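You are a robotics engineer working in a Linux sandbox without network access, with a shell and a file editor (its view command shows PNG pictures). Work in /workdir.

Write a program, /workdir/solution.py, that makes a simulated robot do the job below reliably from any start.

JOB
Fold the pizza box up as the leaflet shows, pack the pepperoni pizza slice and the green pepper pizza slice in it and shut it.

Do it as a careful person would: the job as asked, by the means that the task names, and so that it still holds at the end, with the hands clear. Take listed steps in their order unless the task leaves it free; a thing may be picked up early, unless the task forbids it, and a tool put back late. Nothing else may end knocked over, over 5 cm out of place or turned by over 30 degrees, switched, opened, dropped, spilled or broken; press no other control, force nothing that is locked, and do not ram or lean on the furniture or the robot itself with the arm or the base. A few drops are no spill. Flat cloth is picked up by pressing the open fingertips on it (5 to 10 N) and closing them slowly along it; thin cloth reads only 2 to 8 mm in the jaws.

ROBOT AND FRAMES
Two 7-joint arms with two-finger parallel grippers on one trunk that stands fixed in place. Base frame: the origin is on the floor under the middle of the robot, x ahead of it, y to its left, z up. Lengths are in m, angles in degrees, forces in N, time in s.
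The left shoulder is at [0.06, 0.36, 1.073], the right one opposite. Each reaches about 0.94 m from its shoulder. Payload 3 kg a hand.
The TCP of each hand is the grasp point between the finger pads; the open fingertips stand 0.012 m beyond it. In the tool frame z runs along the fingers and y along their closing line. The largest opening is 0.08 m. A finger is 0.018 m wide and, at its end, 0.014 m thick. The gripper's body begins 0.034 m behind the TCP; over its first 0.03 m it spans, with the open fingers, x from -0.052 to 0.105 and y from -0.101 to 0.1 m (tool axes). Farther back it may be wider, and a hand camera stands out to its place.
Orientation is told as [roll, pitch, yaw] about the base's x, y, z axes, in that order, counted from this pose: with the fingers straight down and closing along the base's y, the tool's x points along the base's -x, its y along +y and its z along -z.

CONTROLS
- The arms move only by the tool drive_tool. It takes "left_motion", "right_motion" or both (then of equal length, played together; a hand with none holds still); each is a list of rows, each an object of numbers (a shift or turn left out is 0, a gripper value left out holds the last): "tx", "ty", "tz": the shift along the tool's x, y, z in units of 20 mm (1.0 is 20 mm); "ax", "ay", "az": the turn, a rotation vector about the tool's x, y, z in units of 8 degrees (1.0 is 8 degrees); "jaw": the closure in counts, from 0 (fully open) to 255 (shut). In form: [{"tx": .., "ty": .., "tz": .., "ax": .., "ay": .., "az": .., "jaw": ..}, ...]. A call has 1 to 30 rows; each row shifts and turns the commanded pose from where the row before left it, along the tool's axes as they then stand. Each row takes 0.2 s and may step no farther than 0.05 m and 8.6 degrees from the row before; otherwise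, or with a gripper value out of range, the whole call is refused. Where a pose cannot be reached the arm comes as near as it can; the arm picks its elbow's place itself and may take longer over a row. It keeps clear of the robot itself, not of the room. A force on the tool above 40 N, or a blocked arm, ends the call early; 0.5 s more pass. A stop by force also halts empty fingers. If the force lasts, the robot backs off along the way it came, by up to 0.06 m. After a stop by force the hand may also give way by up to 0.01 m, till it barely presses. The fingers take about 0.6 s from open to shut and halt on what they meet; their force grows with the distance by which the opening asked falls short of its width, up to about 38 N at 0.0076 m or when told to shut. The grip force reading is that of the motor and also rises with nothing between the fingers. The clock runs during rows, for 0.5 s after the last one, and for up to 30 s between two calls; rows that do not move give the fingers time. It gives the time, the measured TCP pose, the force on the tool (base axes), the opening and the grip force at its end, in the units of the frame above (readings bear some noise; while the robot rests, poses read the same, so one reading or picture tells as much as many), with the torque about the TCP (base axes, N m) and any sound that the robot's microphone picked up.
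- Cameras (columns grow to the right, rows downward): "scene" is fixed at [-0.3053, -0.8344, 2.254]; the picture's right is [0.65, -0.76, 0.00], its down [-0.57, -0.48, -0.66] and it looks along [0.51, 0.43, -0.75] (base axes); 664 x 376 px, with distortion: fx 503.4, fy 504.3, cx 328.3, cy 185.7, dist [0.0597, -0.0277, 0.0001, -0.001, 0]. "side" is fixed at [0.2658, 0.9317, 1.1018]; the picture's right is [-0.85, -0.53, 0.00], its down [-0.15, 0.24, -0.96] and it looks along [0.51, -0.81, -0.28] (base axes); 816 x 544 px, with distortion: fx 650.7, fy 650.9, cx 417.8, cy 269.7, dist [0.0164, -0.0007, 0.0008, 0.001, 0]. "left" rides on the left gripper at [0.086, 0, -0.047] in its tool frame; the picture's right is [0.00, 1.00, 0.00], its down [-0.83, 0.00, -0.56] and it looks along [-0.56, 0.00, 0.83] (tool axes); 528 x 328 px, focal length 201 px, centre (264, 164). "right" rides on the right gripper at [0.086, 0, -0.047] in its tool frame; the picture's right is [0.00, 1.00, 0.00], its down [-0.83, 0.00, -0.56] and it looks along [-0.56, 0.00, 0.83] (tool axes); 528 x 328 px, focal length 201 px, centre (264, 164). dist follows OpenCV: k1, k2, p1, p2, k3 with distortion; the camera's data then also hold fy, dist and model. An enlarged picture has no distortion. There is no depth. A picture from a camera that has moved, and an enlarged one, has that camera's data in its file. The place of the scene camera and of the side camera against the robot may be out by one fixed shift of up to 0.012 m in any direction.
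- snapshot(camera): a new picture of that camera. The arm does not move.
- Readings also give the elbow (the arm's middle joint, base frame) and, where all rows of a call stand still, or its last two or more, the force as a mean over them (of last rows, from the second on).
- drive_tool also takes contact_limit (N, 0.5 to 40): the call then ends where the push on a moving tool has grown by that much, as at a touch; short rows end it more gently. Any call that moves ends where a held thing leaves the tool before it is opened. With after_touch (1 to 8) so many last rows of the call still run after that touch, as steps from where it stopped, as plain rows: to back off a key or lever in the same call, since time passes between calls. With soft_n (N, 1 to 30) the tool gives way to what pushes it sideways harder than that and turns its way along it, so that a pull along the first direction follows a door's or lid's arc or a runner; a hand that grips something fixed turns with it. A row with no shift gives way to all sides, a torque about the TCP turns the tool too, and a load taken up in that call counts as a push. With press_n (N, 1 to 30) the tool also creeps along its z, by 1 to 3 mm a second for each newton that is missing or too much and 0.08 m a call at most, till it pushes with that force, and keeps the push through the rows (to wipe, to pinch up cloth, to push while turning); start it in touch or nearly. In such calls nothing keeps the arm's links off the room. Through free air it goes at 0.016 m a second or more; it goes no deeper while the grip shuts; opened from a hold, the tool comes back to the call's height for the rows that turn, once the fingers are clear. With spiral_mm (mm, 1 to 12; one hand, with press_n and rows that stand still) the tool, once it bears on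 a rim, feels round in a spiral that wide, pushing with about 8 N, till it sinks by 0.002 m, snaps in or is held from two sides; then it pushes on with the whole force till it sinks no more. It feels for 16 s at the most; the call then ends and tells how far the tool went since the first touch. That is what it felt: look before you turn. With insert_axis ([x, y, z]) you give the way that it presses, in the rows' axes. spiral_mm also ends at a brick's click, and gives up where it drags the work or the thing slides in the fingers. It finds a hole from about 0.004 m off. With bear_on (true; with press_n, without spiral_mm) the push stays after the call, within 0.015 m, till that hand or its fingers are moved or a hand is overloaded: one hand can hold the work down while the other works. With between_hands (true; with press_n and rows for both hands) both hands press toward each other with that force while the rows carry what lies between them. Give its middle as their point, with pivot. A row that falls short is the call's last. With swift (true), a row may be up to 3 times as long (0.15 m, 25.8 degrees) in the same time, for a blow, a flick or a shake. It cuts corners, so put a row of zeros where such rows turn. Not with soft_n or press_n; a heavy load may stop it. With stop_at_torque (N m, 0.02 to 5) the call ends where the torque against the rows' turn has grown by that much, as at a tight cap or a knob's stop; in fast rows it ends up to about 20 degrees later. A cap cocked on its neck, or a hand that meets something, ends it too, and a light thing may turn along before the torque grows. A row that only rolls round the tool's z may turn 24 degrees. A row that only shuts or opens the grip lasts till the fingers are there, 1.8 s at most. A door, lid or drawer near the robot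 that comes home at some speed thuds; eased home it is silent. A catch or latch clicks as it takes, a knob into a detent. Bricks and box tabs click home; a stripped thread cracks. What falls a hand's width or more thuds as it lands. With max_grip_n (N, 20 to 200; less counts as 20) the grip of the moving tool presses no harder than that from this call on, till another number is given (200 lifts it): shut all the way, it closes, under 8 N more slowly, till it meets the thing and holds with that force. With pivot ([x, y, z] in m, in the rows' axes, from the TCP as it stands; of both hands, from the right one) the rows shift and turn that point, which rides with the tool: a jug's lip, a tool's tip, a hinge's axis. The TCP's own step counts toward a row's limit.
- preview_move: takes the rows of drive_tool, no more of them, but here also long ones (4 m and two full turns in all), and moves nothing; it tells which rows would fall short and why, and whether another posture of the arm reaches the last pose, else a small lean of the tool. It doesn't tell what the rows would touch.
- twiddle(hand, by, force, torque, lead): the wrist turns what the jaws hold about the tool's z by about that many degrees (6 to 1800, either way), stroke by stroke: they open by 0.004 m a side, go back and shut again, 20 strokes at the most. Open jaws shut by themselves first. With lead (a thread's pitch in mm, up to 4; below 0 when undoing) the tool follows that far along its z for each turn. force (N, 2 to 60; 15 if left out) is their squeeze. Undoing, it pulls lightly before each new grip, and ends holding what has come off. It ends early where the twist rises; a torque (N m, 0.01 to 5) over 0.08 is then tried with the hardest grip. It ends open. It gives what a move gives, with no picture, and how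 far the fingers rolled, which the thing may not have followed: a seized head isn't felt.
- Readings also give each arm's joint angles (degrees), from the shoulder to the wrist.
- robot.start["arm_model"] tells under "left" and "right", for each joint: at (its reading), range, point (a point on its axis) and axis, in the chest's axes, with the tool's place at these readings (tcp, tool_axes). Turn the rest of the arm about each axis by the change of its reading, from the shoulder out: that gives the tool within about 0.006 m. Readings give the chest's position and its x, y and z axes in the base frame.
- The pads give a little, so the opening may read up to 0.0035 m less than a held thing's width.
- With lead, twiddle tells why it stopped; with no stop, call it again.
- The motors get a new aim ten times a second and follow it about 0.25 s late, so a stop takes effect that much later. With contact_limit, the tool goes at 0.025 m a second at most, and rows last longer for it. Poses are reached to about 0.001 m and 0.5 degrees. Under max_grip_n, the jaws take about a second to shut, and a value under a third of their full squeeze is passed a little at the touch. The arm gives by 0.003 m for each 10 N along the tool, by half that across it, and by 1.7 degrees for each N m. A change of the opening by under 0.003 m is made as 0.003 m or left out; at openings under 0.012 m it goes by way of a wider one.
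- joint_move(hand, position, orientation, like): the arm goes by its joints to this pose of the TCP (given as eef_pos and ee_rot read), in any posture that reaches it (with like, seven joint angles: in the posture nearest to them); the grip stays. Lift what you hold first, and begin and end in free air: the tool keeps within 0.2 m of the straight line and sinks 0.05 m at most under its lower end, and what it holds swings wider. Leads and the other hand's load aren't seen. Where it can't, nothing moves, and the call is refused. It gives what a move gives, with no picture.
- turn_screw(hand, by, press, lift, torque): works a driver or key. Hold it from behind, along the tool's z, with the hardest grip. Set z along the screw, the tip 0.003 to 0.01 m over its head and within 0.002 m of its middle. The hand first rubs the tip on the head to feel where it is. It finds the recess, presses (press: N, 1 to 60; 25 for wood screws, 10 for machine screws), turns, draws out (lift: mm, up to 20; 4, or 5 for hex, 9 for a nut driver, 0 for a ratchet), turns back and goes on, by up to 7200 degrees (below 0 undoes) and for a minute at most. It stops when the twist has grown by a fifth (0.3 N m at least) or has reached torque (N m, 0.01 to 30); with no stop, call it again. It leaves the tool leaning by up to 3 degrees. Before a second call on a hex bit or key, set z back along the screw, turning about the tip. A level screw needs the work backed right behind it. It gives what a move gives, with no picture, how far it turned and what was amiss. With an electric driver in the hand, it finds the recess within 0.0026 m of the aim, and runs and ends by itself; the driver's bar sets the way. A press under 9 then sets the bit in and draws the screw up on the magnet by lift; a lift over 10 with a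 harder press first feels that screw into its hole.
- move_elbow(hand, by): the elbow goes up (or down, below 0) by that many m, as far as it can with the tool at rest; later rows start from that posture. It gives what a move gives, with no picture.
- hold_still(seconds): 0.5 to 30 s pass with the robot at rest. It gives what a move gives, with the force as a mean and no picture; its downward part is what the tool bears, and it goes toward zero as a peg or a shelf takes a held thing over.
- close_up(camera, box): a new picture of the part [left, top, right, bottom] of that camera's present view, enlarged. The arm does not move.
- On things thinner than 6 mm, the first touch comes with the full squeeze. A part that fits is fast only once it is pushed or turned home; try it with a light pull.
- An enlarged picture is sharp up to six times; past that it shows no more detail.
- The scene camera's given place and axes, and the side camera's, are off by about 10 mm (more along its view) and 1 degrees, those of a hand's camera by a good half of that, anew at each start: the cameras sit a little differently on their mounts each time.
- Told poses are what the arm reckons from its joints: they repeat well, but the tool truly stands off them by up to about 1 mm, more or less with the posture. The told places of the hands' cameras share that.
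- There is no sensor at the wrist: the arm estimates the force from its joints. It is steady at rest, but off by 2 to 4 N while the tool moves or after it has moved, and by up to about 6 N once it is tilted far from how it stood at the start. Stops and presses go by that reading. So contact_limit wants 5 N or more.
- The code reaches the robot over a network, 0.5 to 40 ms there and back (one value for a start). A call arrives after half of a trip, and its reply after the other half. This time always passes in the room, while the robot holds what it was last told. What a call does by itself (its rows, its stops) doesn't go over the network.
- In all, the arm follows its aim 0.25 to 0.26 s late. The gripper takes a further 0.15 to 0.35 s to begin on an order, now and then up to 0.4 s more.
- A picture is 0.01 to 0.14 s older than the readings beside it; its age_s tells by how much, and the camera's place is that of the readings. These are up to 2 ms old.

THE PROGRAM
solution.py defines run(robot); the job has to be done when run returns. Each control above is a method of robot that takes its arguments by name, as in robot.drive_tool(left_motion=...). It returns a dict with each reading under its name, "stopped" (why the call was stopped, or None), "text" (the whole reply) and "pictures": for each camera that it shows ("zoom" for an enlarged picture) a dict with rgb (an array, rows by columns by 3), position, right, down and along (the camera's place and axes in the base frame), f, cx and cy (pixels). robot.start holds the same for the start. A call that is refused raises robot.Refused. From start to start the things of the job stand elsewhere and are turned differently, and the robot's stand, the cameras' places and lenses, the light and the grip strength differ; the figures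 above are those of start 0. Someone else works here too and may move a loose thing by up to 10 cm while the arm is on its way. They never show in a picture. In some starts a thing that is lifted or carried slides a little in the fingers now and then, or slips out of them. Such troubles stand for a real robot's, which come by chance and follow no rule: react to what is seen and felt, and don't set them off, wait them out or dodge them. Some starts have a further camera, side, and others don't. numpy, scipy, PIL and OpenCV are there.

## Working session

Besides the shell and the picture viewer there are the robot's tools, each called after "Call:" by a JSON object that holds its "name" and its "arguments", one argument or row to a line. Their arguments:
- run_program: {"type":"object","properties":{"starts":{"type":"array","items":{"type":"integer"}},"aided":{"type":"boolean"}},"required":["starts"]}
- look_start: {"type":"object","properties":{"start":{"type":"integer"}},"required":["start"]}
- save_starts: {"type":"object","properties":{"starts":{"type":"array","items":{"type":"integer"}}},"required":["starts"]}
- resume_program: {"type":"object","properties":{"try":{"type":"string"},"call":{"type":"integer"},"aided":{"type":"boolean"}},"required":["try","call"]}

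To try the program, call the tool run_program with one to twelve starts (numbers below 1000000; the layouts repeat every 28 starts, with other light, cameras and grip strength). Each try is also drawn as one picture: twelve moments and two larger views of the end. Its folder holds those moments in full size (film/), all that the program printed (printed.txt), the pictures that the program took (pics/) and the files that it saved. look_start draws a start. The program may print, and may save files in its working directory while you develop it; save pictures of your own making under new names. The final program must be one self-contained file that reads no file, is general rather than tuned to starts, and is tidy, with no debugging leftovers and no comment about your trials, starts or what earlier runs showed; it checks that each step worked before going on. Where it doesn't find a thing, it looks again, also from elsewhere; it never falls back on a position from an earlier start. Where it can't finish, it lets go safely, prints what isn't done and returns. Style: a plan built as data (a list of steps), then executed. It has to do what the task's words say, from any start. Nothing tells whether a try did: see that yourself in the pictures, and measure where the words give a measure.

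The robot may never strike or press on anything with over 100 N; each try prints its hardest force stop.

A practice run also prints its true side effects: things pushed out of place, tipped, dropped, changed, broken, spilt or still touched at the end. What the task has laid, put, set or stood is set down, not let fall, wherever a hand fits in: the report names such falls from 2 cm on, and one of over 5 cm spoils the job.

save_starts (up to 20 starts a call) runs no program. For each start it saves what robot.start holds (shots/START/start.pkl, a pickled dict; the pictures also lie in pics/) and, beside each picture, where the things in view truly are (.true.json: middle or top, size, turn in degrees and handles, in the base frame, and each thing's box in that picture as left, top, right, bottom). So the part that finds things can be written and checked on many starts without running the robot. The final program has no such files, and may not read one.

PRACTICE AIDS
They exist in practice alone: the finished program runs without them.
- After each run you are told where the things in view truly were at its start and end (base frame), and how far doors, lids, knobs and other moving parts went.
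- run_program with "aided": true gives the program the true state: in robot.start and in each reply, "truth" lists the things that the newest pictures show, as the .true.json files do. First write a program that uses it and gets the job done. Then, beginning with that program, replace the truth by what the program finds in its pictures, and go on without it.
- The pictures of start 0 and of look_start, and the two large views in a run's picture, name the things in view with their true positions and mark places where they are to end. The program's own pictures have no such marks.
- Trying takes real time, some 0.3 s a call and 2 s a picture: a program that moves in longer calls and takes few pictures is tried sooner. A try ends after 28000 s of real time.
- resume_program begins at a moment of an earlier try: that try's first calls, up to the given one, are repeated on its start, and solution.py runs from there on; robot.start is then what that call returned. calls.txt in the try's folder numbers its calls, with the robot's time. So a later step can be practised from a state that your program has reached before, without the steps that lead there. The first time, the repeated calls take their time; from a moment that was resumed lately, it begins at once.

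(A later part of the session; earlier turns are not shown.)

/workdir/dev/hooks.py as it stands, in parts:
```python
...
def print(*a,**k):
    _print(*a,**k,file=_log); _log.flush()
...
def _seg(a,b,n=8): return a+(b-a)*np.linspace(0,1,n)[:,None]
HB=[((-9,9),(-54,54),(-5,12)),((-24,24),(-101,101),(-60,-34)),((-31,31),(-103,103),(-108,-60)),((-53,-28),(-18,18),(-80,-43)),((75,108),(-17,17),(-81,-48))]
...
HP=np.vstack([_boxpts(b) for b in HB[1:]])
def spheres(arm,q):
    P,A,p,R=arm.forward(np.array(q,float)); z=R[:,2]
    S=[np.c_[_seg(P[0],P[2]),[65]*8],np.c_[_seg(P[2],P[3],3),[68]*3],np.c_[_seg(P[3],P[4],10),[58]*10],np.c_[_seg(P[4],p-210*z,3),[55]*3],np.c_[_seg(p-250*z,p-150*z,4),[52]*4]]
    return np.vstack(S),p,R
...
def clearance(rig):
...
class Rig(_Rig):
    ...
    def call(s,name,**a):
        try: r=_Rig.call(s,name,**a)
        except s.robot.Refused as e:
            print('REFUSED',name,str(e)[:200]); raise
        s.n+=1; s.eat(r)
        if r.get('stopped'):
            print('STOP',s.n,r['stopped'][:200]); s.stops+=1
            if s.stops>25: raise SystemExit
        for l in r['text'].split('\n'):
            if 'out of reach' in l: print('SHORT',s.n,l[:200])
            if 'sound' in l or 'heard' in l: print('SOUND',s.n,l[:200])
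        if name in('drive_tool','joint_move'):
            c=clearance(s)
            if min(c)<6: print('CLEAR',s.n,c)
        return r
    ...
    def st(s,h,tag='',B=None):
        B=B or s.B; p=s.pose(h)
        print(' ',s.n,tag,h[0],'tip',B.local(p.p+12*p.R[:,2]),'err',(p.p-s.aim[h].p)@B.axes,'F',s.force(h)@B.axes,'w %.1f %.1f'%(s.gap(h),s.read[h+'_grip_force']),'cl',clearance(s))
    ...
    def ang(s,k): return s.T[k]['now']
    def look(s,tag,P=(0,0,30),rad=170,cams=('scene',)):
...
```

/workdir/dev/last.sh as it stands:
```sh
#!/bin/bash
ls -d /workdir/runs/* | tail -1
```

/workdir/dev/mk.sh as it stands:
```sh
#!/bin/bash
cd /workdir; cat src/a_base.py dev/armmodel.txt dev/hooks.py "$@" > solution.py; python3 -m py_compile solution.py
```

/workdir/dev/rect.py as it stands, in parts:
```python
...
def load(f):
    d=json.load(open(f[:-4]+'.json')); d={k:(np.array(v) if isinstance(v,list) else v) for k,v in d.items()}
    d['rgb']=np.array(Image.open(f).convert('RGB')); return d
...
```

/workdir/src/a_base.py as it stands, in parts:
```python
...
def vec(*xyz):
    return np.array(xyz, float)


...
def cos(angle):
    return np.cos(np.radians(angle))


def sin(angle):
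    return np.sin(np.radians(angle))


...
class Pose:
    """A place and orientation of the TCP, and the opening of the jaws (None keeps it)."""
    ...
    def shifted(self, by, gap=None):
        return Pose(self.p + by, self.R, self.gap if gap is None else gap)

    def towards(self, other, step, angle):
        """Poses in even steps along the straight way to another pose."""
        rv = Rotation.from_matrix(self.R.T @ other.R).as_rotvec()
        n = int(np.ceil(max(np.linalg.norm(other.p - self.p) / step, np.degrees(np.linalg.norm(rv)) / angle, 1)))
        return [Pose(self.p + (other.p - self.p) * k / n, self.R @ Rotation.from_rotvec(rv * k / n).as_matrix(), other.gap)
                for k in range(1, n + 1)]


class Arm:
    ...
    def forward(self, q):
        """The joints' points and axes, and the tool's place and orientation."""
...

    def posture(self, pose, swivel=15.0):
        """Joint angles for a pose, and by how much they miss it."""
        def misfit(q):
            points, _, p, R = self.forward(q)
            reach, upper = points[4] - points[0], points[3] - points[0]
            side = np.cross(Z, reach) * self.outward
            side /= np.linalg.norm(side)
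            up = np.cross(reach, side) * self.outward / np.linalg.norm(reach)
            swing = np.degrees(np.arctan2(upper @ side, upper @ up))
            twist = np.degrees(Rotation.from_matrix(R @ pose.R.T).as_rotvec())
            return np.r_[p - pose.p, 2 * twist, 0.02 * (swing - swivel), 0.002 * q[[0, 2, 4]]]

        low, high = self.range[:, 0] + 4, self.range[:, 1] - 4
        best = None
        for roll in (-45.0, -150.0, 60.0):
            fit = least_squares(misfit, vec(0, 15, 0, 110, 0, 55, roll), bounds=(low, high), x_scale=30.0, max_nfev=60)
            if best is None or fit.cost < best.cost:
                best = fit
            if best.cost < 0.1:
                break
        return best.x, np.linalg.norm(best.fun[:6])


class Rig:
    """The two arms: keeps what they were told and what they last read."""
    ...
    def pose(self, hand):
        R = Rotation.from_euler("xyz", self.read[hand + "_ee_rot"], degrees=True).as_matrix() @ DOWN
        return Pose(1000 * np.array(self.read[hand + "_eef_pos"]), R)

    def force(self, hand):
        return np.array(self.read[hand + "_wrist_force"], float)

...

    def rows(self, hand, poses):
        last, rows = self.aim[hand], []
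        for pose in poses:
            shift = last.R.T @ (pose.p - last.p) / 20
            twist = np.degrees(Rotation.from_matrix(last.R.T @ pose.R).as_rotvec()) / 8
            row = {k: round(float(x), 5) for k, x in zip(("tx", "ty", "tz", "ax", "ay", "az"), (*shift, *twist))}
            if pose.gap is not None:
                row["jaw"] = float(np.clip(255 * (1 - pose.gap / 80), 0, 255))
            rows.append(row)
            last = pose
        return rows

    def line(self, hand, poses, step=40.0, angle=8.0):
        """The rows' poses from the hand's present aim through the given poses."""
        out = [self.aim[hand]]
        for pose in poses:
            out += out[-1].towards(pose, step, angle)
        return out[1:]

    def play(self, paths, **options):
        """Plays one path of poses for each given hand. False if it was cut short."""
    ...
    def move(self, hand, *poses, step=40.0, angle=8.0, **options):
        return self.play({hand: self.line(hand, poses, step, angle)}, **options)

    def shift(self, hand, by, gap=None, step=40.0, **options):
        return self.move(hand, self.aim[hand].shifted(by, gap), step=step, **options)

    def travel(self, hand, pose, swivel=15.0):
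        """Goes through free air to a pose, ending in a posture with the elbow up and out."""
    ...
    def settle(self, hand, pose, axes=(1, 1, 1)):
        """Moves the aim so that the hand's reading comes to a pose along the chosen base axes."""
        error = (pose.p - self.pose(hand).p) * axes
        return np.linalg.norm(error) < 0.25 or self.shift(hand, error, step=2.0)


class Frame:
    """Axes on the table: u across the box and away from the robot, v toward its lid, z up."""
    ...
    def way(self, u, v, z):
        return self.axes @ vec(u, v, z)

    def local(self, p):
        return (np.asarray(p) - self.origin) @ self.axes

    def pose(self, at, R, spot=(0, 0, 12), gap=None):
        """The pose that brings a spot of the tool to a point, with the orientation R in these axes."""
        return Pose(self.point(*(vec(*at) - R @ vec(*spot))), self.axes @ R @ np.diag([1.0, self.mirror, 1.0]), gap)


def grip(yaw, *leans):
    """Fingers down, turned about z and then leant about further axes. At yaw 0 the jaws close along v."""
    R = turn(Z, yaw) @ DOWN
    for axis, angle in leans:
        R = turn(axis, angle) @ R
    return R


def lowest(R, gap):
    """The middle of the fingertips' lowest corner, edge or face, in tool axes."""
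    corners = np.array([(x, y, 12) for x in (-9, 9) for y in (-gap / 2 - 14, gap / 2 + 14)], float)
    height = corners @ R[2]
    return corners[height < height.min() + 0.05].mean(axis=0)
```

```bash
cd /workdir; cat $(dev/last.sh)/log.txt | cut -c1-200; tail -5 $(dev/last.sh)/printed.txt
```

```text
LOOK 2 s [642.   86.6] -2.9 t 0 0.741 
[-2.9, 22.7, 30.3, 129.8, -33.3, 26.7, -38.9] [ -4.2  22.9  31.4 129.9 -34.2  26.8 -38.2] 3.7
  6  l tip [-96.3   0.4   9.7] err [-0.   0.3  0.4] F [ 0.2 -0.2  0.2] w 19.9 0.2 cl (403, 324)
  8  l tip [-96.    0.3   4. ] err [0.4 0.3 7.7] F [-4.2  2.8 19.8] w 20.3 0.7 cl (405, 325)
  9  l tip [-94.1  -0.2   4.1] err [-0.7 -0.2  7.8] F [-7.9  3.1 20.9] w 21.1 3.1 cl (404, 324)
  10  l tip [-95.5  -0.3   4.4] err [ 3.8 -0.3  8.1] F [ 3.8  2.3 17.2] w 18.3 0.1 cl (405, 325)
  11  l tip [-95.   -0.3   4.5] err [ 1.3 -3.3  8.2] F [-0.7 -3.5 16.9] w 19.5 0.1 cl (405, 326)
  12  l tip [-94.9  -0.1   4.3] err [1.4 2.8 8. ] F [-3.1  6.5 19.6] w 19.9 0.0 cl (404, 324)
  13  l tip [-95.   -0.2   4.4] err [ 1.3 -0.2  8.1] F [-1.7  2.2 18.5] w 19.9 0.1 cl (405, 325)
[10.1, 54.7, 17.9, 67.2, -12.8, 67.7, -65.3] [ 10.   54.7  18.1  67.3 -13.1  67.7 -65.3] 20.0
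  18  l tip [96.2  0.1  9.5] err [0.  0.2 0.2] F [0.3 0.4 1.2] w 19.9 0.1 cl (453, 378)
  20  l tip [97.1 -0.3  4.2] err [ 0.7 -0.3  7.9] F [-4.   2.9 15.5] w 18.7 0.1 cl (454, 379)
  21  l tip [99.9 -0.8  4. ] err [ 0.6 -0.8  7.7] F [-5.9  2.  15.9] w 18.3 0.1 cl (456, 380)
  22  l tip [97.2 -0.7  4.2] err [ 3.8 -0.6  7.9] F [ 5.1 -0.2 12.2] w 20.7 1.2 cl (453, 378)
  23  l tip [97.7 -0.8  4.1] err [ 1.3 -3.7  7.8] F [-0.2 -4.6 14. ] w 19.5 0.0 cl (454, 379)
  24  l tip [98.3 -1.1  3.9] err [1.9 2.  7.6] F [-2.7  4.9 15.9] w 18.7 0.0 cl (454, 378)
  25  l tip [98.2 -1.   3.9] err [ 1.8 -1.   7.6] F [-1.2  0.2 15.1] w 19.1 0.0 cl (454, 379)
[-27.5, 30.9, 33.6, 117.6, 5.9, 36.0, -185.4] [ -25.8   30.5   31.9  117.4    7.5   36.4 -186.4] 37.6
  30  l tip [ -0.4 177.   14.5] err [-0.5 -0.4  0.3] F [ 0.1 -0.6  0.9] w 19.9 0.2 cl (590, 523)
  32  l tip [  0.4 177.8   8.8] err [0.3 0.2 7.6] F [-5.5  1.5 16.7] w 19.1 0.1 cl (590, 524)
  33  l tip [  3.  177.8   8.7] err [-0.1  0.2  7.5] F [-6.8  0.2 16.1] w 18.7 0.1 cl (590, 525)
  34  l tip [  0.7 178.3   9.2] err [3.6 0.7 8. ] F [ 5.5 -0.2 12.6] w 19.1 0.1 cl (590, 525)
  35  l tip [  0.8 178.6   8.7] err [ 0.8 -1.9  7.5] F [-3.4 -3.  16.3] w 17.9 0.1 cl (590, 526)
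  36  l tip [  1.  177.8   8.9] err [0.9 3.2 7.7] F [-3.2  4.4 15.6] w 19.9 0.0 cl (590, 525)
  37  l tip [  1.1 178.1   8.9] err [1.  0.5 7.7] F [-3.2  1.9 15.5] w 19.1 0.0 cl (590, 525)
[17.4, 46.9, 23.2, 89.3, -0.9, 34.6, -144.3] [  19.3   46.3   20.9   89.3    2.2   34.5 -146.3] 61.6
  43  r tip [ 0.2 22.9 13.9] err [ 0.2  0.4 -0.3] F [ 2.5  2.4 -0.5] w 20.3 0.0 cl (321, 191)
  45  r tip [ 1.3 23.   8.9] err [1.2 0.5 7.7] F [ 0.  -0.6 12.2] w 19.9 0.0 cl (321, 192)
  46  r tip [ 2.9 23.4  9. ] err [-0.2  0.9  7.8] F [-3.3  0.  12.1] w 19.5 0.0 cl (320, 191)
  47  r tip [ 1.2 22.8  9.4] err [4.1 0.3 8.2] F [ 5.7  1.2 10. ] w 19.5 0.0 cl (321, 192)
  48  r tip [ 1.5 24.7  9.3] err [ 1.5 -0.7  8.1] F [-0.3 -3.3 10.9] w 20.3 0.2 cl (318, 190)
  49  r tip [ 1.5 22.7  9. ] err [1.5 3.1 7.8] F [2.1 5.6 8.9] w 18.3 0.0 cl (322, 192)
  50  r tip [ 1.6 23.3  9.1] err [1.5 0.9 7.9] F [ 0.9 -0.6 10.4] w 19.5 0.1 cl (321, 192)
  51 after jm r tip [ 1.6 23.3  9.1] err [1.5 0.9 7.9] F [ 0.8 -0.3  9.9] w 19.5 0.2 cl (300, 220)
[9.9, 34.1, 26.4, 113.7, 4.9, 23.5, -60.9] [ 10.1  34.1  26.2 113.7   5.4  23.8 -61. ] 81.4
  56  r tip [-60.2 -50.9   8.8] err [-0.2  0.6 -0.3] F [1.6 0.8 0.4] w 20.3 0.0 cl (376, 341)
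  58  r tip [-60.2 -51.1   5.2] err [-0.2  0.4  9.1] F [-4.4 -3.6 19.7] w 20.3 0.3 cl (376, 342)
STOP 59 stopped in row 2 (right hand): the force on the tool passed its limit at 40 N (the readings are from after the stop); the commanded pose is now the measured one
  59  r tip [-59.1 -50.8   5.5] err [0. 0. 0.] F [1.8 0.3 1.4] w 20.3 0.0 cl (377, 343)
  60  r tip [-64.8 -50.6   5.7] err [0.3 0.2 0.2] F [ 4.6 -0.8  1.4] w 19.9 0.2 cl (377, 343)
  61  r tip [-62.6 -48.3   5.4] err [-0.5 -0.5 -0.1] F [ 3.  -1.   2.3] w 20.3 0.3 cl (374, 340)
  62  r tip [-62.7 -53.5   5.5] err [-0.6  0.3  0. ] F [2.5 2.8 1.5] w 20.3 0.2 cl (379, 345)
  63  r tip [-62.7 -51.4   5.3] err [-0.6 -0.6 -0.2] F [2.  0.4 0.9] w 20.3 0.2 cl (377, 343)
[9.9, 46.4, 21.6, 85.5, -19.9, 51.9, 40.6] [ 10.7  46.1  20.5  85.7 -18.8  51.6  40. ] 98.3
  68  r tip [  59.9 -119.9    6.1] err [-0.1  0.1  0.1] F [0.9 1.3 0.7] w 20.3 0.1 cl (359, 321)
  70  r tip [  60.5 -119.6    2.1] err [0.4 0.4 9.1] F [-4.  -2.5 16.3] w 20.3 0.0 cl (360, 322)
  71  r tip [  63.1 -118.5    2.3] err [0.1 1.4 9.3] F [-6.2 -2.6 16.6] w 20.3 0.3 cl (360, 322)
  72  r tip [  61.2 -118.8    2.3] err [4.1 1.1 9.3] F [ 6.   1.6 12.1] w 20.3 0.1 cl (360, 322)
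  73  r tip [  61.8 -117.7    2.2] err [ 1.7 -0.7  9.2] F [-3.5 -5.5 15.2] w 20.3 0.2 cl (359, 321)
  74  r tip [  61.8 -117.8    2.2] err [1.7 5.2 9.2] F [ 0.5  6.5 11.7] w 20.3 0.0 cl (360, 322)
  75  r tip [  61.8 -117.8    2.2] err [1.7 2.2 9.2] F [-0.4  1.9 12.8] w 20.3 0.5 cl (360, 322)
```

```bash
cd /workdir; cat > dev/fitc.py <<'E'
import pickle
exec(open('/workdir/src/a_base.py').read())
d=pickle.load(open('/workdir/shots/1/start.pkl','rb'))
class R: start=d
rig=Rig(R)
np.set_printoptions(suppress=True,precision=2,linewidth=200)
D=pickle.load(open('runs/023_start1/comp.pkl','rb'))
S=[]
for k in (1,2,3,4,6):
    L=[x for x in D if x[1]==k]; b=L[0]
    for x in L[1:]:
        P,A,p,Rm=rig.arms[x[0]].forward(np.array(x[2]))
        J=np.vstack([np.cross(A,(p-P)/1000).T,A.T])
        S.append((J,np.r_[x[5]-b[5],np.array(x[6])-b[6]],(x[3]-b[3]),np.degrees(x[4]-b[4])))
def res(c):
    out=[]
    for J,Wr,e,w in S:
        y=J@np.diag(np.exp(c)/1000)@J.T@Wr
        out+=list(y[:3]*1000-e)+list(2*(np.degrees(y[3:])-w))
    return np.r_[out,0.05*c]
f=least_squares(res,np.zeros(7)); print(1000/np.exp(f.x),np.std(f.fun)); print(f.fun[:-7].reshape(-1,6).std(0))
for i in (1,8,15,22,29):
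    J=S[i][0]; print((J@np.diag(np.exp(f.x))@J.T)[:3,:3].ravel(), S[i][1],S[i][2],S[i][3])
E
python3 dev/fitc.py
```

```text
[   2253.62     781.74    1028.67 2037217.16     340.31    1984.73      56.56] 1.116603457346787
[1.02 0.96 1.32 0.59 0.74 0.17]
[ 0.22  0.17  0.18  0.17  0.45 -0.1   0.18 -0.1   0.35] [-4.3   3.2  19.6   0.21  0.42  0.01] [ 0.4 -0.1  7.3] [ 0.03  0.5  -0.2 ]
[ 0.22  0.17  0.27  0.17  0.58 -0.13  0.27 -0.13  0.69] [-4.1   2.7  14.3   0.   -0.2   0.02] [ 0.7 -0.5  7.7] [-0.03 -0.6   0.  ]
[ 0.13  0.06  0.2   0.06  0.56 -0.05  0.2  -0.05  0.38] [-5.5   2.4  15.8   0.33  0.13  0.19] [0.8 0.6 7.3] [ 0.59 -0.13  0.1 ]
[ 0.33 -0.26  0.21 -0.26  0.47  0.21  0.21  0.21  0.69] [-2.6  -2.9  12.7  -0.33  0.   -0.14] [1.  0.1 8. ] [-0.32 -0.28 -0.2 ]
[ 0.25 -0.2   0.25 -0.2   0.57  0.16  0.25  0.16  0.64] [-5.1  -3.6  15.6   0.03  0.11  0.03] [0.5 0.3 9. ] [ 0.19 -0.21  0.  ]
```

```bash
cd /workdir; cat >> dev/fitc.py <<'E'
S=[]
for k in (1,2,3,4,6):
    L=[x for x in D if x[1]==k]; b=L[0]
    for x in L[1:]:
        P,A,p,Rm=rig.arms[x[0]].forward(np.array(x[2]))
        J=np.vstack([np.cross(A,(p-P)/1000).T,A.T])
        S.append((J,np.r_[x[5]-b[5],np.array(x[6])-b[6]],(x[3]-b[3]),np.degrees(x[4]-b[4]),Rm[:,2]))
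def C(c,J,z):
    return (J@np.diag(c[2]*np.array([1/4.5,1/4.5,1/3.5,1/3.5,1/2,1/2,1/2]))@J.T)[:3,:3]+c[0]*np.outer(z,z)+c[1]*(np.eye(3)-np.outer(z,z))
def res(c): return np.concatenate([np.linalg.solve(C(c,J,z),e)-Wr[:3] for J,Wr,e,w,z in S])
f=least_squares(res,[.3,.15,1]); print(f.x,f.fun.reshape(-1,3).std(0),f.fun.reshape(-1,3).mean(0))
for i in (1,8,15,22,29): print(C(f.x,S[i][0],S[i][4]).ravel())
def res(c): return np.concatenate([np.linalg.solve((J@np.diag(np.exp(c[2:]))@J.T)[:3,:3]+c[0]*np.outer(z,z)+c[1]*(np.eye(3)-np.outer(z,z)),e)-Wr[:3] for J,Wr,e,w,z in S]+[0.3*(c[2:]+1)])
f=least_squares(res,[.3,.15]+[-1]*7); print(f.x[:2],1000/np.exp(f.x[2:]),f.fun[:-7].reshape(-1,3).std(0))
E
python3 dev/fitc.py | tail -7
```

```text
[0.32 0.2  2.04] [0.85 0.8  1.8 ] [-0.31 -0.12 -0.05]
[ 0.47  0.08  0.14  0.08  0.54 -0.09  0.14 -0.09  0.51]
[ 0.43  0.12  0.21  0.12  0.62 -0.08  0.21 -0.08  0.66]
[0.44 0.08 0.18 0.08 0.61 0.01 0.18 0.01 0.51]
[ 0.54 -0.18  0.18 -0.18  0.56  0.1   0.18  0.1   0.67]
[ 0.46 -0.13  0.19 -0.13  0.62  0.1   0.19  0.1   0.65]
[0.29 0.21] [2800.52 1745.28 1305.14 2370.32 2944.97 1956.62 2718.26] [0.8  0.89 1.71]
```

```bash
cd /workdir; python3 - <<'E'
s=open('src/a_base.py').read()
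s=s.replace('''    def posture(self, pose, swivel=15.0):''','''    def compliance(self, q):
        """How far the tool gives, in millimetres for each newton."""
        points, axes, p, R = self.forward(np.array(q, float))
        J = np.cross(axes, (p - points) / 1000).T
        return J @ np.diag([0.45, 0.45, 0.58, 0.58, 1.0, 1.0, 1.0]) @ J.T + 0.2 * np.eye(3) + 0.12 * np.outer(R[:, 2], R[:, 2])

    def posture(self, pose, swivel=15.0):''')
s=s.replace('''    def rows(self, hand, poses):''','''    def give(self, hand, push):
        """How far beyond a thing the aim has to lie for the tool to push it with this force."""
        return self.arms[hand].compliance(self.read[hand + "_joint angles"]) @ push

    def rows(self, hand, poses):''')
open('src/a_base.py','w').write(s)
E
cat > dev/e10.py <<'E'
def touch(r,h,pose,hover=10):
    r.move(h,pose.shifted(Z*hover)); r.move(h,pose.shifted(Z*2.5),step=4)
    r.move(h,pose.shifted(r.give(h,-6*Z)-Z),step=1.2)
    return pose.shifted(Z*(r.pose(h).p[2]-pose.p[2]))
def hold(r,h,B,at,R,gap,N):
    sp=lowest(R,gap)
    r.travel(h,B.pose((*at[:2],90),R,sp,gap))
    p=touch(r,h,B.pose(at,R,sp))
    r.move(h,p.shifted(r.give(h,-N*Z)),step=2); return p
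def run(robot):
    r=Rig(robot); B=r.look('s'); K,F='left','right'
    r.travel(K,B.pose((0,300,150),grip(-90)))
    for s in(-1,1):
      name='left side' if s<0 else 'right side'
      for var,N in (('pad',11),('pad',15),('outer',12),('outer',16)):
        hp=hold(r,F,B,(-s*45,0,3),grip(180 if s<0 else 0,(U,25)),20,20); r.st(F)
        B=r.look('hold'); v=5
        if var=='pad': R=grip(-90,(V,s*2.8)); sp=(0,s*40,12); gap=80
        else: R=grip(-90,(V,s*1)); sp=(0,-s*24,12); gap=20
        r.travel(K,B.pose((s*146,v+30,70),R,sp,gap))
        p=touch(r,K,B.pose((s*144,v,0),R,sp)); r.st(K,'touch'); z=B.local(p.p+p.R@sp)[2]
        r.move(K,B.pose((s*141,v,z+0.1),R,sp),step=2)
        r.settle(K,B.pose((s*141,v,z+0.1),R,sp)); r.st(K,'near')
        off=r.aim[K].p-r.pose(K).p
        def at(th,n,t=0):
            d=B.way(s*cos(th),0,sin(th)); nn=B.way(-s*sin(th),0,cos(th))
            return B.pose((s*(91.5+48*cos(th)),v,z+0.1+48*sin(th)),R,sp).shifted(off+r.give(K,-n*d+t*nn))
        r.play({K:r.line(K,[at(0,N,-1)],1),F:r.aim[F].towards(hp.shifted(r.give(F,-20*Z+B.way(s*N*0.4,0,0))),0.4,8)}); r.st(K,'push'); r.st(F)
        r.play({K:[at(2,N,2),at(6,N,4),at(12,N,5),at(20,N,5),at(28,N*.9,5),at(36,N*.7,5)]}); r.st(K,'lift')
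        B=r.look('up'+var)
        r.shift(K,B.way(s*25,0,-5)); r.shift(K,B.way(0,100,80))
        r.move(F,hp.shifted(Z*2),step=4); r.shift(F,Z*60)
        B=r.look('rel')
        if r.ang(name)>5: break
      r.travel(K,B.pose((0,300,150),grip(-90)))
E
dev/mk.sh dev/e10.py
```

```text
(no output)
```

Call:
{"name": "run_program", "arguments": {
  "starts": [1],
  "aided": true
}}

```text
start 1: the program crashed; ended at 55 s after 22 calls; force stops 0; side effects: pizza box is still touched; picture: runs/024_start1/film.png
truly, at the start (base frame, m): pizza box middle [0.642, 0.087, 0.741], turned -3.0 degrees; pepperoni pizza slice middle [0.618, -0.292, 0.761], turned -115.0 degrees; pizza box inside top [0.642, 0.088, 0.743], turned -3.0 degrees; green pepper pizza slice middle [0.759, -0.367, 0.761], turned -120.0 degrees; pizza box left back ear middle [0.532, 0.212, 0.741], turned to 0.0 degrees (shut 90.0, open 0.0); pizza box back wall middle [0.648, 0.207, 0.741], turned to -0.0 degrees (shut 90.0, open 0.0); pizza box left side middle [0.526, 0.092, 0.741], turned to 0.0 degrees (shut 90.0, open 0.0); pizza box left lid wing middle [0.548, 0.331, 0.741], turned to 0.0 degrees (shut 90.0, open 0.0); pizza box lid middle [0.653, 0.323, 0.741], turned to 0.0 degrees (shut 90.0, open 0.0); pizza box right back ear middle [0.763, 0.201, 0.741], turned to 0.0 degrees (shut 90.0, open 0.0); pizza box right side middle [0.757, 0.081, 0.741], turned to 0.0 degrees (shut 90.0, open 0.0); pizza box left front ear middle [0.521, -0.03, 0.741], turned to -0.0 degrees (shut 90.0, open 0.0); serving board middle [0.688, -0.329, 0.746], turned -118.0 degrees; pizza box front wall middle [0.636, -0.034, 0.741], turned to -0.0 degrees (shut 90.0, open 0.0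); pizza box wall top middle [0.635, -0.061, 0.741], turned to -0.0 degrees (shut 90.0, open 0.0); pizza box right lid wing middle [0.759, 0.321, 0.741], turned to 0.0 degrees (shut 90.0, open 0.0)
truly, at the end (base frame, m): pizza box middle [0.642, 0.086, 0.741], turned -3.0 degrees; pepperoni pizza slice middle [0.618, -0.292, 0.761], turned -115.0 degrees; pizza box inside top [0.642, 0.088, 0.743], turned -3.0 degrees; green pepper pizza slice middle [0.759, -0.367, 0.761], turned -120.0 degrees; pizza box right side middle [0.757, 0.08, 0.742], turned to 0.0 degrees (shut 90.0, open 0.0); pizza box left side middle [0.526, 0.092, 0.742], turned to 0.0 degrees (shut 90.0, open 0.0); pizza box back wall middle [0.648, 0.207, 0.741], turned to 0.0 degrees (shut 90.0, open 0.0); pizza box left back ear middle [0.532, 0.212, 0.742], turned to 0.0 degrees (shut 90.0, open 0.0); pizza box right back ear middle [0.763, 0.201, 0.742], turned to 0.0 degrees (shut 90.0, open 0.0); pizza box front wall middle [0.636, -0.035, 0.742], turned to 0.0 degrees (shut 90.0, open 0.0); pizza box right front ear middle [0.751, -0.042, 0.742], turned to 0.0 degrees (shut 90.0, open 0.0); pizza box wall top middle [0.635, -0.062, 0.742], turned to -0.0 degrees (shut 90.0, open 0.0); pizza box inner wall middle [0.633, -0.089, 0.742], turned to -0.0 degrees (shut 90.0, open 0.0); pizza box left front ear middle [0.521, -0.031, 0.742], turned to 0.0 degrees (shut 90.0, open 0.0); pizza box left lid wing middle [0.548, 0.33, 0.742], turned to -0.0 degrees (shut 90.0, open 0.0); pizza box lid middle [0.653, 0.322, 0.741], turned to -0.0 degrees (shut 90.0, open 0.0)
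truly, parts that move: pizza box left back ear turns from 90 (shut) to 0 (open) degrees: 0 at the start, 0 to 0 on the way, 0 at the end; pizza box back wall turns from 90 (shut) to 0 (open) degrees: -0 at the start, -0 to -0 on the way, 0 at the end; pizza box left side turns from 90 (shut) to 0 (open) degrees: 0 at the start, 0 to 0 on the way, 0 at the end; pizza box left lid wing turns from 90 (shut) to 0 (open) degrees: 0 at the start, 0 to 0 on the way, -0 at the end; pizza box lid turns from 90 (shut) to 0 (open) degrees: 0 at the start, 0 to 0 on the way, -0 at the end; pizza box right back ear turns from 90 (shut) to 0 (open) degrees: 0 at the start, 0 to 0 on the way, 0 at the end; pizza box right side turns from 90 (shut) to 0 (open) degrees: 0 at the start, 0 to 0 on the way, 0 at the end; pizza box left front ear turns from 90 (shut) to 0 (open) degrees: -0 at the start, -0 to -0 on the way, 0 at the end
Traceback (most recent call last):
  File "solution.py", line 357, in run
    r.play({K:[at(2,N,2),at(6,N,4),at(12,N,5),at(20,N,5),at(28,N*.9,5),at(36,N*.7,5)]}); r.st(K,'lift')
    ~~~~~~^^^^^^^^^^^^^^^^^^^^^^^^^^^^^^^^^^^^^^^^^^^^^^^^^^^^^^^^^^^^^^^^^^^^^^^^^^^^^
  File "solution.py", line 292, in play
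    ok=_Rig.play(s,paths,**o)
  File "solution.py", line 161, in play
    reply = self.call("drive_tool", **{h + "_motion": self.rows(h, part) for h, part in parts.items()}, **options)
  File "solution.py", line 277, in call
    try: r=_Rig.call(s,name,**a)
           ~~~~~~~~~^^^^^^^^^^^^
  File "solution.py", line 117, in call
    reply = getattr(self.robot, name)(**args)
Refused: row 1 steps farther than a row can; nothing moved
```

```bash
cd /workdir; cat $(dev/last.sh)/log.txt | cut -c1-200; tail -5 $(dev/last.sh)/printed.txt
```

```text
LOOK 2 s [642.   86.6] -2.9 t 0 0.741 
  9  r tip [44.4 20.8 10. ] err [ 2.9  0.8 12. ] F [ 1.3  0.8 18.2] w 18.3 0.1 cl (279, 185)
LOOK 10 hold [642.   86.6] -2.9 t 0 0.741 
REFUSED joint_move it found no way there; nothing moved
SHORT 11 left hand out of reach, approached as far as the arm can: row 8 (row 8: the arm would meet the other arm; short by 0.028 m and 0.0 degrees)
SHORT 12 left hand out of reach, approached as far as the arm can: row 1 (row 1: the arm would meet the other arm; short by 0.029 m and 0.0 degrees)
SHORT 13 left hand out of reach, approached as far as the arm can: row 1 (row 1: the arm would meet the other arm; short by 0.003 m and 0.0 degrees)
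  16 touch l tip [-96.9  59.7  78.7] err [ 8.1 54.4 80.7] F [-0.7 -0.   0.5] w 80.0 0.0 cl (74, 10)
  19 near l tip [-96.   59.   89.8] err [ 10.2 108.2  22. ] F [-0.3 -0.7 -0.4] w 80.0 0.0 cl (76, 9)
STOP 20 stopped in row 12 (left hand): the arm was blocked (arm near the other arm); the commanded pose is now the measured one
  20 push l tip [-95.9  50.   87.9] err [0. 0. 0.] F [ 0.3 -0.8  0.4] w 80.0 0.1 cl (74, 8)
  20  r tip [44.8 20.7 12.1] err [0. 0. 0.] F [1.3 2.3 2.1] w 19.9 0.0 cl (74, 8)
REFUSED drive_tool row 1 steps farther than a row can; nothing moved
           ~~~~~~~~~~~~^^
Refused: row 1 steps farther than a row can; nothing moved
```

```bash
cd /workdir; sed -i "s/R=grip(-90,(V,s\*2.8)); sp=(0,s\*40,12); gap=80/R=grip(-90,(V,s*3.8)); sp=(0,s*28,12); gap=56/; s/(-s\*45,0,3)/(-s*50,0,3)/" dev/e10.py; python3 - <<'E'
s=open('/workdir/dev/hooks.py').read()
s=s.replace("print('SHORT',s.n,l[:200])","print('SHORT',s.n,l[:200]); raise SystemExit")
open('/workdir/dev/hooks.py','w').write(s)
E
dev/mk.sh dev/e10.py
```

```text
(no output)
```

Call:
{"name": "run_program", "arguments": {
  "starts": [1],
  "aided": true
}}

```text
start 1: the program ran to its end; ended at 17 s after 12 calls; force stops 0; side effects: pizza box is still touched; picture: runs/025_start1/film.png
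truly, at the start (base frame, m): pizza box middle [0.642, 0.087, 0.741], turned -3.0 degrees; pepperoni pizza slice middle [0.618, -0.292, 0.761], turned -115.0 degrees; pizza box inside top [0.642, 0.088, 0.743], turned -3.0 degrees; green pepper pizza slice middle [0.759, -0.367, 0.761], turned -120.0 degrees; pizza box left back ear middle [0.532, 0.212, 0.741], turned to 0.0 degrees (shut 90.0, open 0.0); pizza box back wall middle [0.648, 0.207, 0.741], turned to -0.0 degrees (shut 90.0, open 0.0); pizza box left side middle [0.526, 0.092, 0.741], turned to 0.0 degrees (shut 90.0, open 0.0); pizza box left lid wing middle [0.548, 0.331, 0.741], turned to 0.0 degrees (shut 90.0, open 0.0); pizza box lid middle [0.653, 0.323, 0.741], turned to 0.0 degrees (shut 90.0, open 0.0); pizza box right back ear middle [0.763, 0.201, 0.741], turned to 0.0 degrees (shut 90.0, open 0.0); pizza box right side middle [0.757, 0.081, 0.741], turned to 0.0 degrees (shut 90.0, open 0.0); pizza box left front ear middle [0.521, -0.03, 0.741], turned to -0.0 degrees (shut 90.0, open 0.0); serving board middle [0.688, -0.329, 0.746], turned -118.0 degrees; pizza box front wall middle [0.636, -0.034, 0.741], turned to -0.0 degrees (shut 90.0, open 0.0); pizza box wall top middle [0.635, -0.061, 0.741], turned to -0.0 degrees (shut 90.0, open 0.0); pizza box right lid wing middle [0.759, 0.321, 0.741], turned to 0.0 degrees (shut 90.0, open 0.0)
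truly, at the end (base frame, m): pizza box middle [0.642, 0.087, 0.741], turned -3.0 degrees; pepperoni pizza slice middle [0.618, -0.292, 0.761], turned -115.0 degrees; pizza box inside top [0.642, 0.088, 0.743], turned -3.0 degrees; green pepper pizza slice middle [0.759, -0.367, 0.761], turned -120.0 degrees; pizza box right side middle [0.757, 0.081, 0.741], turned to 0.0 degrees (shut 90.0, open 0.0); pizza box left side middle [0.526, 0.092, 0.741], turned to 0.0 degrees (shut 90.0, open 0.0); pizza box left back ear middle [0.532, 0.212, 0.741], turned to 0.0 degrees (shut 90.0, open 0.0); pizza box back wall middle [0.648, 0.207, 0.741], turned to 0.0 degrees (shut 90.0, open 0.0); pizza box right back ear middle [0.763, 0.201, 0.741], turned to 0.0 degrees (shut 90.0, open 0.0); pizza box front wall middle [0.636, -0.034, 0.741], turned to 0.0 degrees (shut 90.0, open 0.0); pizza box right front ear middle [0.751, -0.041, 0.742], turned to 0.0 degrees (shut 90.0, open 0.0); pizza box wall top middle [0.635, -0.061, 0.742], turned to -0.0 degrees (shut 90.0, open 0.0); pizza box inner wall middle [0.633, -0.088, 0.742], turned to -0.0 degrees (shut 90.0, open 0.0); pizza box left front ear middle [0.52, -0.03, 0.742], turned to -0.0 degrees (shut 90.0, open 0.0); pizza box left lid wing middle [0.548, 0.331, 0.742], turned to -0.0 degrees (shut 90.0, open 0.0); pizza box lid middle [0.653, 0.323, 0.742], turned to -0.0 degrees (shut 90.0, open 0.0)
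truly, parts that move: pizza box left back ear turns from 90 (shut) to 0 (open) degrees: 0 at the start, 0 to 0 on the way, 0 at the end; pizza box back wall turns from 90 (shut) to 0 (open) degrees: -0 at the start, -0 to -0 on the way, 0 at the end; pizza box left side turns from 90 (shut) to 0 (open) degrees: 0 at the start, 0 to 0 on the way, 0 at the end; pizza box left lid wing turns from 90 (shut) to 0 (open) degrees: 0 at the start, 0 to 0 on the way, -0 at the end; pizza box lid turns from 90 (shut) to 0 (open) degrees: 0 at the start, 0 to 0 on the way, -0 at the end; pizza box right back ear turns from 90 (shut) to 0 (open) degrees: 0 at the start, 0 to 0 on the way, 0 at the end; pizza box right side turns from 90 (shut) to 0 (open) degrees: 0 at the start, 0 to 0 on the way, 0 at the end; pizza box left front ear turns from 90 (shut) to 0 (open) degrees: -0 at the start, -0 to -0 on the way, -0 at the end
```

```bash
cd /workdir; cat $(dev/last.sh)/log.txt | cut -c1-200
```

```text
LOOK 2 s [642.   86.6] -2.9 t 0 0.741 
  9  r tip [49.4 20.9 10.1] err [ 3.   0.8 12.3] F [ 0.4  1.  19.5] w 18.3 0.0 cl (280, 184)
LOOK 10 hold [641.6  86.6] -2.7 t 0 0.741 
REFUSED joint_move it found no way there; nothing moved
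SHORT 11 left hand out of reach, approached as far as the arm can: row 8 (row 8: the arm would meet the other arm; short by 0.022 m and 0.0 degrees)
```

```bash
cd /workdir; cat > dev/e11.py <<'E'
import re
def run(robot):
    r=Rig(robot); B=Frame((600,0,800),0); r.B=B; rng=np.random.default_rng(0); D=[]
    r.travel('left',B.pose((0,330,100),grip(-90),gap=20))
    for Rr in (grip(180,(U,25)),grip(0,(U,35)),grip(90,(U,25)),grip(-90,(U,35))):
        r.travel('right',B.pose((0,0,0),Rr,gap=20))
        for i in range(60):
            R=grip(rng.uniform(-200,60),(U,rng.uniform(-35,-5)),(V,rng.uniform(-15,15)))
            end=vec(rng.uniform(-120,120),rng.uniform(-60,0),rng.uniform(-30,90)); 
            a=end+vec(0,280,0)
            P=[B.pose(a,R)]+[B.pose(end+vec(0,203-7*k,0),R) for k in range(29)]
            t=robot.preview_move(left_motion=r.rows('left',P))['text']
            m=re.search(r'\(row (\d+): ([^;]*); short by ([\d.]+)',t)
            D.append((r.read['right_joint angles'],r.pose('right').p,r.pose('right').R,[(p.p,p.R) for p in P],m.groups() if m else None))
    pickle.dump(D,open('prev.pkl','wb'))
E
dev/mk.sh dev/e11.py
```

```text
(no output)
```

Call:
{"name": "run_program", "arguments": {
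  "starts": [1]
}}

```text
start 1: the program ran to its end; ended at 29 s after 250 calls; force stops 0; side effects: none; picture: runs/026_start1/film.png
truly, at the start (base frame, m): pizza box middle [0.642, 0.087, 0.741], turned -3.0 degrees; pepperoni pizza slice middle [0.618, -0.292, 0.761], turned -115.0 degrees; pizza box inside top [0.642, 0.088, 0.743], turned -3.0 degrees; green pepper pizza slice middle [0.759, -0.367, 0.761], turned -120.0 degrees; pizza box left back ear middle [0.532, 0.212, 0.741], turned to 0.0 degrees (shut 90.0, open 0.0); pizza box back wall middle [0.648, 0.207, 0.741], turned to -0.0 degrees (shut 90.0, open 0.0); pizza box left side middle [0.526, 0.092, 0.741], turned to 0.0 degrees (shut 90.0, open 0.0); pizza box left lid wing middle [0.548, 0.331, 0.741], turned to 0.0 degrees (shut 90.0, open 0.0); pizza box lid middle [0.653, 0.323, 0.741], turned to 0.0 degrees (shut 90.0, open 0.0); pizza box right back ear middle [0.763, 0.201, 0.741], turned to 0.0 degrees (shut 90.0, open 0.0); pizza box right side middle [0.757, 0.081, 0.741], turned to 0.0 degrees (shut 90.0, open 0.0); pizza box left front ear middle [0.521, -0.03, 0.741], turned to -0.0 degrees (shut 90.0, open 0.0); serving board middle [0.688, -0.329, 0.746], turned -118.0 degrees; pizza box front wall middle [0.636, -0.034, 0.741], turned to -0.0 degrees (shut 90.0, open 0.0); pizza box wall top middle [0.635, -0.061, 0.741], turned to -0.0 degrees (shut 90.0, open 0.0); pizza box right lid wing middle [0.759, 0.321, 0.741], turned to 0.0 degrees (shut 90.0, open 0.0)
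truly, at the end (base frame, m): pizza box middle [0.642, 0.087, 0.741], turned -3.0 degrees; pepperoni pizza slice middle [0.618, -0.292, 0.761], turned -115.0 degrees; pizza box inside top [0.642, 0.088, 0.743], turned -3.0 degrees; green pepper pizza slice middle [0.759, -0.367, 0.761], turned -120.0 degrees; pizza box front wall middle [0.636, -0.034, 0.741], turned to -0.0 degrees (shut 90.0, open 0.0); pizza box wall top middle [0.635, -0.061, 0.741], turned to -0.0 degrees (shut 90.0, open 0.0); pizza box left front ear middle [0.521, -0.03, 0.741], turned to -0.0 degrees (shut 90.0, open 0.0); pizza box inner wall middle [0.633, -0.088, 0.741], turned to 0.0 degrees (shut 90.0, open 0.0); pizza box left side middle [0.526, 0.092, 0.741], turned to 0.0 degrees (shut 90.0, open 0.0); pizza box right front ear middle [0.751, -0.041, 0.741], turned to -0.0 degrees (shut 90.0, open 0.0); pizza box left lid wing middle [0.548, 0.331, 0.741], turned to 0.0 degrees (shut 90.0, open 0.0); pizza box lid middle [0.653, 0.323, 0.741], turned to 0.0 degrees (shut 90.0, open 0.0); pizza box right side middle [0.757, 0.081, 0.741], turned to 0.0 degrees (shut 90.0, open 0.0); pizza box lid flap middle [0.659, 0.433, 0.741], turned to 0.0 degrees (shut 90.0, open 0.0); pizza box back wall middle [0.648, 0.207, 0.741], turned to -0.0 degrees (shut 90.0, open 0.0); pizza box left back ear middle [0.532, 0.212, 0.741], turned to 0.0 degrees (shut 90.0, open 0.0)
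truly, parts that move: pizza box left back ear turns from 90 (shut) to 0 (open) degrees: 0 at the start, 0 to 0 on the way, 0 at the end; pizza box back wall turns from 90 (shut) to 0 (open) degrees: -0 at the start, -0 to -0 on the way, -0 at the end; pizza box left side turns from 90 (shut) to 0 (open) degrees: 0 at the start, 0 to 0 on the way, 0 at the end; pizza box left lid wing turns from 90 (shut) to 0 (open) degrees: 0 at the start, 0 to 0 on the way, 0 at the end; pizza box lid turns from 90 (shut) to 0 (open) degrees: 0 at the start, 0 to 0 on the way, 0 at the end; pizza box right back ear turns from 90 (shut) to 0 (open) degrees: 0 at the start, 0 to 0 on the way, 0 at the end; pizza box right side turns from 90 (shut) to 0 (open) degrees: 0 at the start, 0 to 0 on the way, 0 at the end; pizza box left front ear turns from 90 (shut) to 0 (open) degrees: -0 at the start, -0 to -0 on the way, -0 at the end
```

```bash
cd /workdir; cat > dev/offl.py <<'E'
import os; os.makedirs('/tmp/o',exist_ok=True); os.chdir('/tmp/o')
exec(open('/workdir/src/a_base.py').read()+open('/workdir/dev/armmodel.txt').read()+open('/workdir/dev/hooks.py').read())
print=_print
d=pickle.load(open('/workdir/shots/1/start.pkl','rb'))
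class _R: start=d
rig=Rig(_R)
def clear2(pl,pr,ql=None,qr=None,sw=15):
    rig.read=dict(d); m=[]
    for h,p,q in(('left',pl,ql),('right',pr,qr)):
        if q is None: q,e=rig.arms[h].posture(p,sw); m.append(round(e,1))
        rig.read[h+'_joint angles']=q; rig.read[h+'_grip_width']=(p.gap or 20)/1000
    return clearance(rig),m
E
cat > dev/an11.py <<'E'
import sys; f=sys.argv[1]
exec(open('/workdir/dev/offl.py').read())
D=pickle.load(open(f,'rb')); out=[]
for i,(q,p,R,P,m) in enumerate(D):
    k=int(m[0])-1 if m else None
    if m and 'other' not in m[1]: continue
    if k is None:
        c=[clear2(Pose(*P[j]),Pose(p,R),None,q)[0] for j in (20,29)]; out.append(('free',i,np.min(c,0))); continue
    a,b=P[k][0],P[k-1][0]; x=a+(b-a)/np.linalg.norm(b-a)*float(m[2])*1000
    out.append(('hit',i,k,clear2(Pose(x,P[k][1]),Pose(p,R),None,q)[0]))
print(' '.join('%d:%d,%d'%(o[1],*o[3]) for o in out if o[0]=='hit'))
print('free',' '.join('%d:%d,%d'%(o[1],*o[2]) for o in out if o[0]=='free'))
E
python3 dev/an11.py $(dev/last.sh)/prev.pkl
```

```text
0:78,24 1:55,-21 3:89,-14 5:20,-42 6:5,-38 7:59,-21 8:47,-27 9:48,-15 11:115,-6 12:47,-11 13:60,-22 15:44,-32 17:74,-16 18:53,-12 20:18,-32 21:65,-24 22:69,-22 24:17,-24 25:65,-28 27:56,-19 28:49,-15 31:1,-23 32:40,-26 33:45,-23 34:79,2 35:26,-33 38:72,-21 39:52,-17 40:37,-24 41:21,-32 42:38,-30 43:34,-28 45:76,-15 47:69,-18 51:-10,-26 53:39,-27 54:18,-48 55:102,3 56:76,-23 57:103,18 58:46,-24 60:36,-22 62:27,-23 64:56,-30 66:133,-7 71:44,-41 72:37,-33 73:76,-24 74:50,-21 75:66,-22 77:27,-35 79:29,-33 80:50,-24 82:87,-9 85:101,-13 86:44,-22 89:82,-23 91:52,-17 93:46,-16 95:37,-24 100:58,-25 101:45,-13 103:59,-30 104:114,-22 105:86,-18 106:35,-35 109:34,-13 113:44,-12 116:55,-34 120:84,-8 122:58,-21 123:-10,-33 124:33,-24 127:78,-11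 128:75,-26 132:34,-32 133:5,-23 134:91,-7 135:34,-24 137:21,-24 139:61,-23 140:45,-9 141:34,-49 144:39,-12 145:65,-22 146:51,-32 147:70,-22 148:57,-13 149:46,-10 150:73,-5 155:-1,-24 157:43,-40 159:56,-3 160:66,-21 162:86,34 164:93,23 165:93,19 166:104,2 169:103,6 170:33,-30 171:63,-26 172:62,-18 173:62,-23 174:16,-43 175:42,-30 176:-13,-24 179:77,-18 181:70,-8 182:92,9 183:12,-46 184:55,-38 188:61,-16 189:115,21 191:53,-30 192:25,-11 194:67,-24 198:55,-15 199:54,-24 201:111,22 202:38,-22 204:65,-21 207:114,14 212:70,-31 213:88,-9 215:61,-24 218:63,-22 219:38,-35 220:39,-22 223:47,-11 224:63,-33 226:58,-12 229:58,-29 233:49,-22 234:84,-12 235:81,-15 236:32,-39
free 2:67,-22 4:97,-7 10:17,-29 14:41,-37 16:22,-24 19:37,-14 23:31,-39 26:42,-23 29:70,-17 30:31,-40 36:57,-23 37:43,-23 44:34,-23 46:91,-6 48:58,-12 49:43,-24 50:17,-24 52:41,0 59:51,-15 61:54,-11 63:70,-12 65:65,-19 67:90,26 68:76,-12 69:57,-16 70:55,-23 76:66,-19 78:19,-17 81:26,-41 83:33,-25 84:97,5 87:74,-12 88:76,-13 90:51,-29 92:70,-24 94:84,-12 96:53,-22 97:49,-2 98:64,-24 99:50,-24 102:42,-29 107:52,-21 108:51,-25 110:33,-35 111:76,-24 112:60,-6 114:106,11 115:71,2 117:68,-13 118:44,-23 119:84,-4 121:46,-38 125:27,-13 126:41,-24 129:41,-23 130:25,-24 131:48,-25 136:16,-22 138:39,-23 142:50,-23 143:17,-24 151:67,-5 152:8,-24 153:68,-7 154:63,-7 156:51,-8 158:57,-14 161:42,-23 163:70,-23 167:28,-31 168:68,-10 177:86,-8 178:32,-22 180:66,-24 185:41,-24 186:48,-15 187:38,-24 190:102,-11 193:71,-20 195:77,-11 196:64,-32 197:62,-22 200:45,-16 203:52,-23 205:94,-15 206:61,-5 208:93,-23 209:94,-13 210:84,-14 211:36,-17 214:57,-16 216:66,-24 217:9,-22 221:46,-31 222:56,-24 225:48,-29 227:113,2 228:75,-2 230:114,1 231:72,-21 232:87,-10 237:49,-20 238:68,-23 239:35,-24
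```

```bash
cd /workdir; cat > dev/an11.py <<'E'
import sys; f=sys.argv[1]
exec(open('/workdir/dev/offl.py').read())
D=pickle.load(open(f,'rb')); out=[]
def feat(pl,pr,qr):
    ql,e=rig.arms['left'].posture(pl)
    A=[]
    for h,q in(('left',ql),('right',qr)):
        s,p,R=spheres(rig.arms[h],q); A.append((s,p,R))
    o=[]
    for (s,p,R),(s2,p2,R2) in((A[0],A[1]),(A[1],A[0])):
        ax=_seg(p-R[:,2]*250,p-R[:,2]*130,13)
        L=(ax-p2)@R2
        for b in (HB[2],HB[4]):
            b=np.array(b,float); dd=np.maximum(b[:,0]-L,L-b[:,1]); o.append(np.linalg.norm(np.maximum(dd,0),axis=1).min())
    hl=HP@A[0][2].T+A[0][1]; hr=HP@A[1][2].T+A[1][1]
    L=(A[1][1]-A[0][1])
    return np.round(o).astype(int),np.round(A[0][2].T@L),np.round(-A[1][2].T@L),round(e)
for i,(q,p,R,P,m) in enumerate(D):
    k=int(m[0])-1 if m else None
    if k is None:
        continue
    a,b=P[k][0],P[k-1][0]; x=a+(b-a)/np.linalg.norm(b-a)*float(m[2])*1000
    c=clear2(Pose(x,P[k][1]),Pose(p,R),None,q)[0]
    if c[1]>-4: print(i,k,m[2],c,x-p,*feat(Pose(x,P[k][1]),Pose(p,R),q))
E
python3 dev/an11.py $(dev/last.sh)/prev.pkl
```

```text
0 29 0.006 (78, 24) [-118.4   12.5   79. ] [128 264 136 225] [-58.  84. 100.] [-118.  -45.  -67.] 0
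34 21 0.01 (79, 2) [-99.7  51.8  59.5] [ 70 207 119 224] [-102.   59.   49.] [-99. -73. -32.] 0
55 20 0.01 (102, 3) [-114.    40.9   75.6] [111 250  85 169] [-81. -81.  86.] [-114.  -70.  -52.] 0
57 15 0.009 (103, 18) [-101.4   77.3   39.6] [ 93 230 102 230] [-116.  -39.   54.] [-101.  -88.   -4.] 0
159 28 0.005 (56, -3) [-109.5   24.7   33.5] [ 91 224  97 213] [-46.  97.  47.] [-37. 110. -20.] 0
162 19 0.005 (86, 34) [-36.3  68.6  83.1] [151 260 106 205] [-68.   8.  92.] [-98.  37. -46.] 0
164 19 0.004 (93, 23) [-103.5   69.1   66.8] [141 269  78 193] [ 10. 108.  91.] [-91. 104. -31.] 0
165 23 0.005 (93, 19) [-114.3   37.6   72.9] [136 263 133 231] [-101.   59.   79.] [-65. 115. -50.] 0
166 15 0.009 (104, 2) [-30.5  64.4  69.4] [155 265  69 130] [18. 30. 94.] [-88.  31. -36.] 0
169 19 0.008 (103, 6) [-99.2  89.6  50.9] [143 272  99 134] [89. 79. 80.] [-103.  100.   -8.] 0
182 16 0.006 (92, 9) [-91.3  68.6  76.2] [163 139 105 209] [  2.  84. 109.] [100. -91. -24.] 0
189 26 0.01 (115, 21) [-95.6  43.8  85.5] [176 123 114 181] [-87. -51.  91.] [ 85. -96. -46.] 0
201 20 0.004 (111, 22) [-65.1  58.7  76.2] [173 122 111 200] [-45. -17. 106.] [ 92. -65. -29.] 0
207 14 0.007 (114, 14) [-35.5  72.   89.7] [185 114 115 214] [-46. -18. 110.] [111. -35. -33.] 0
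```

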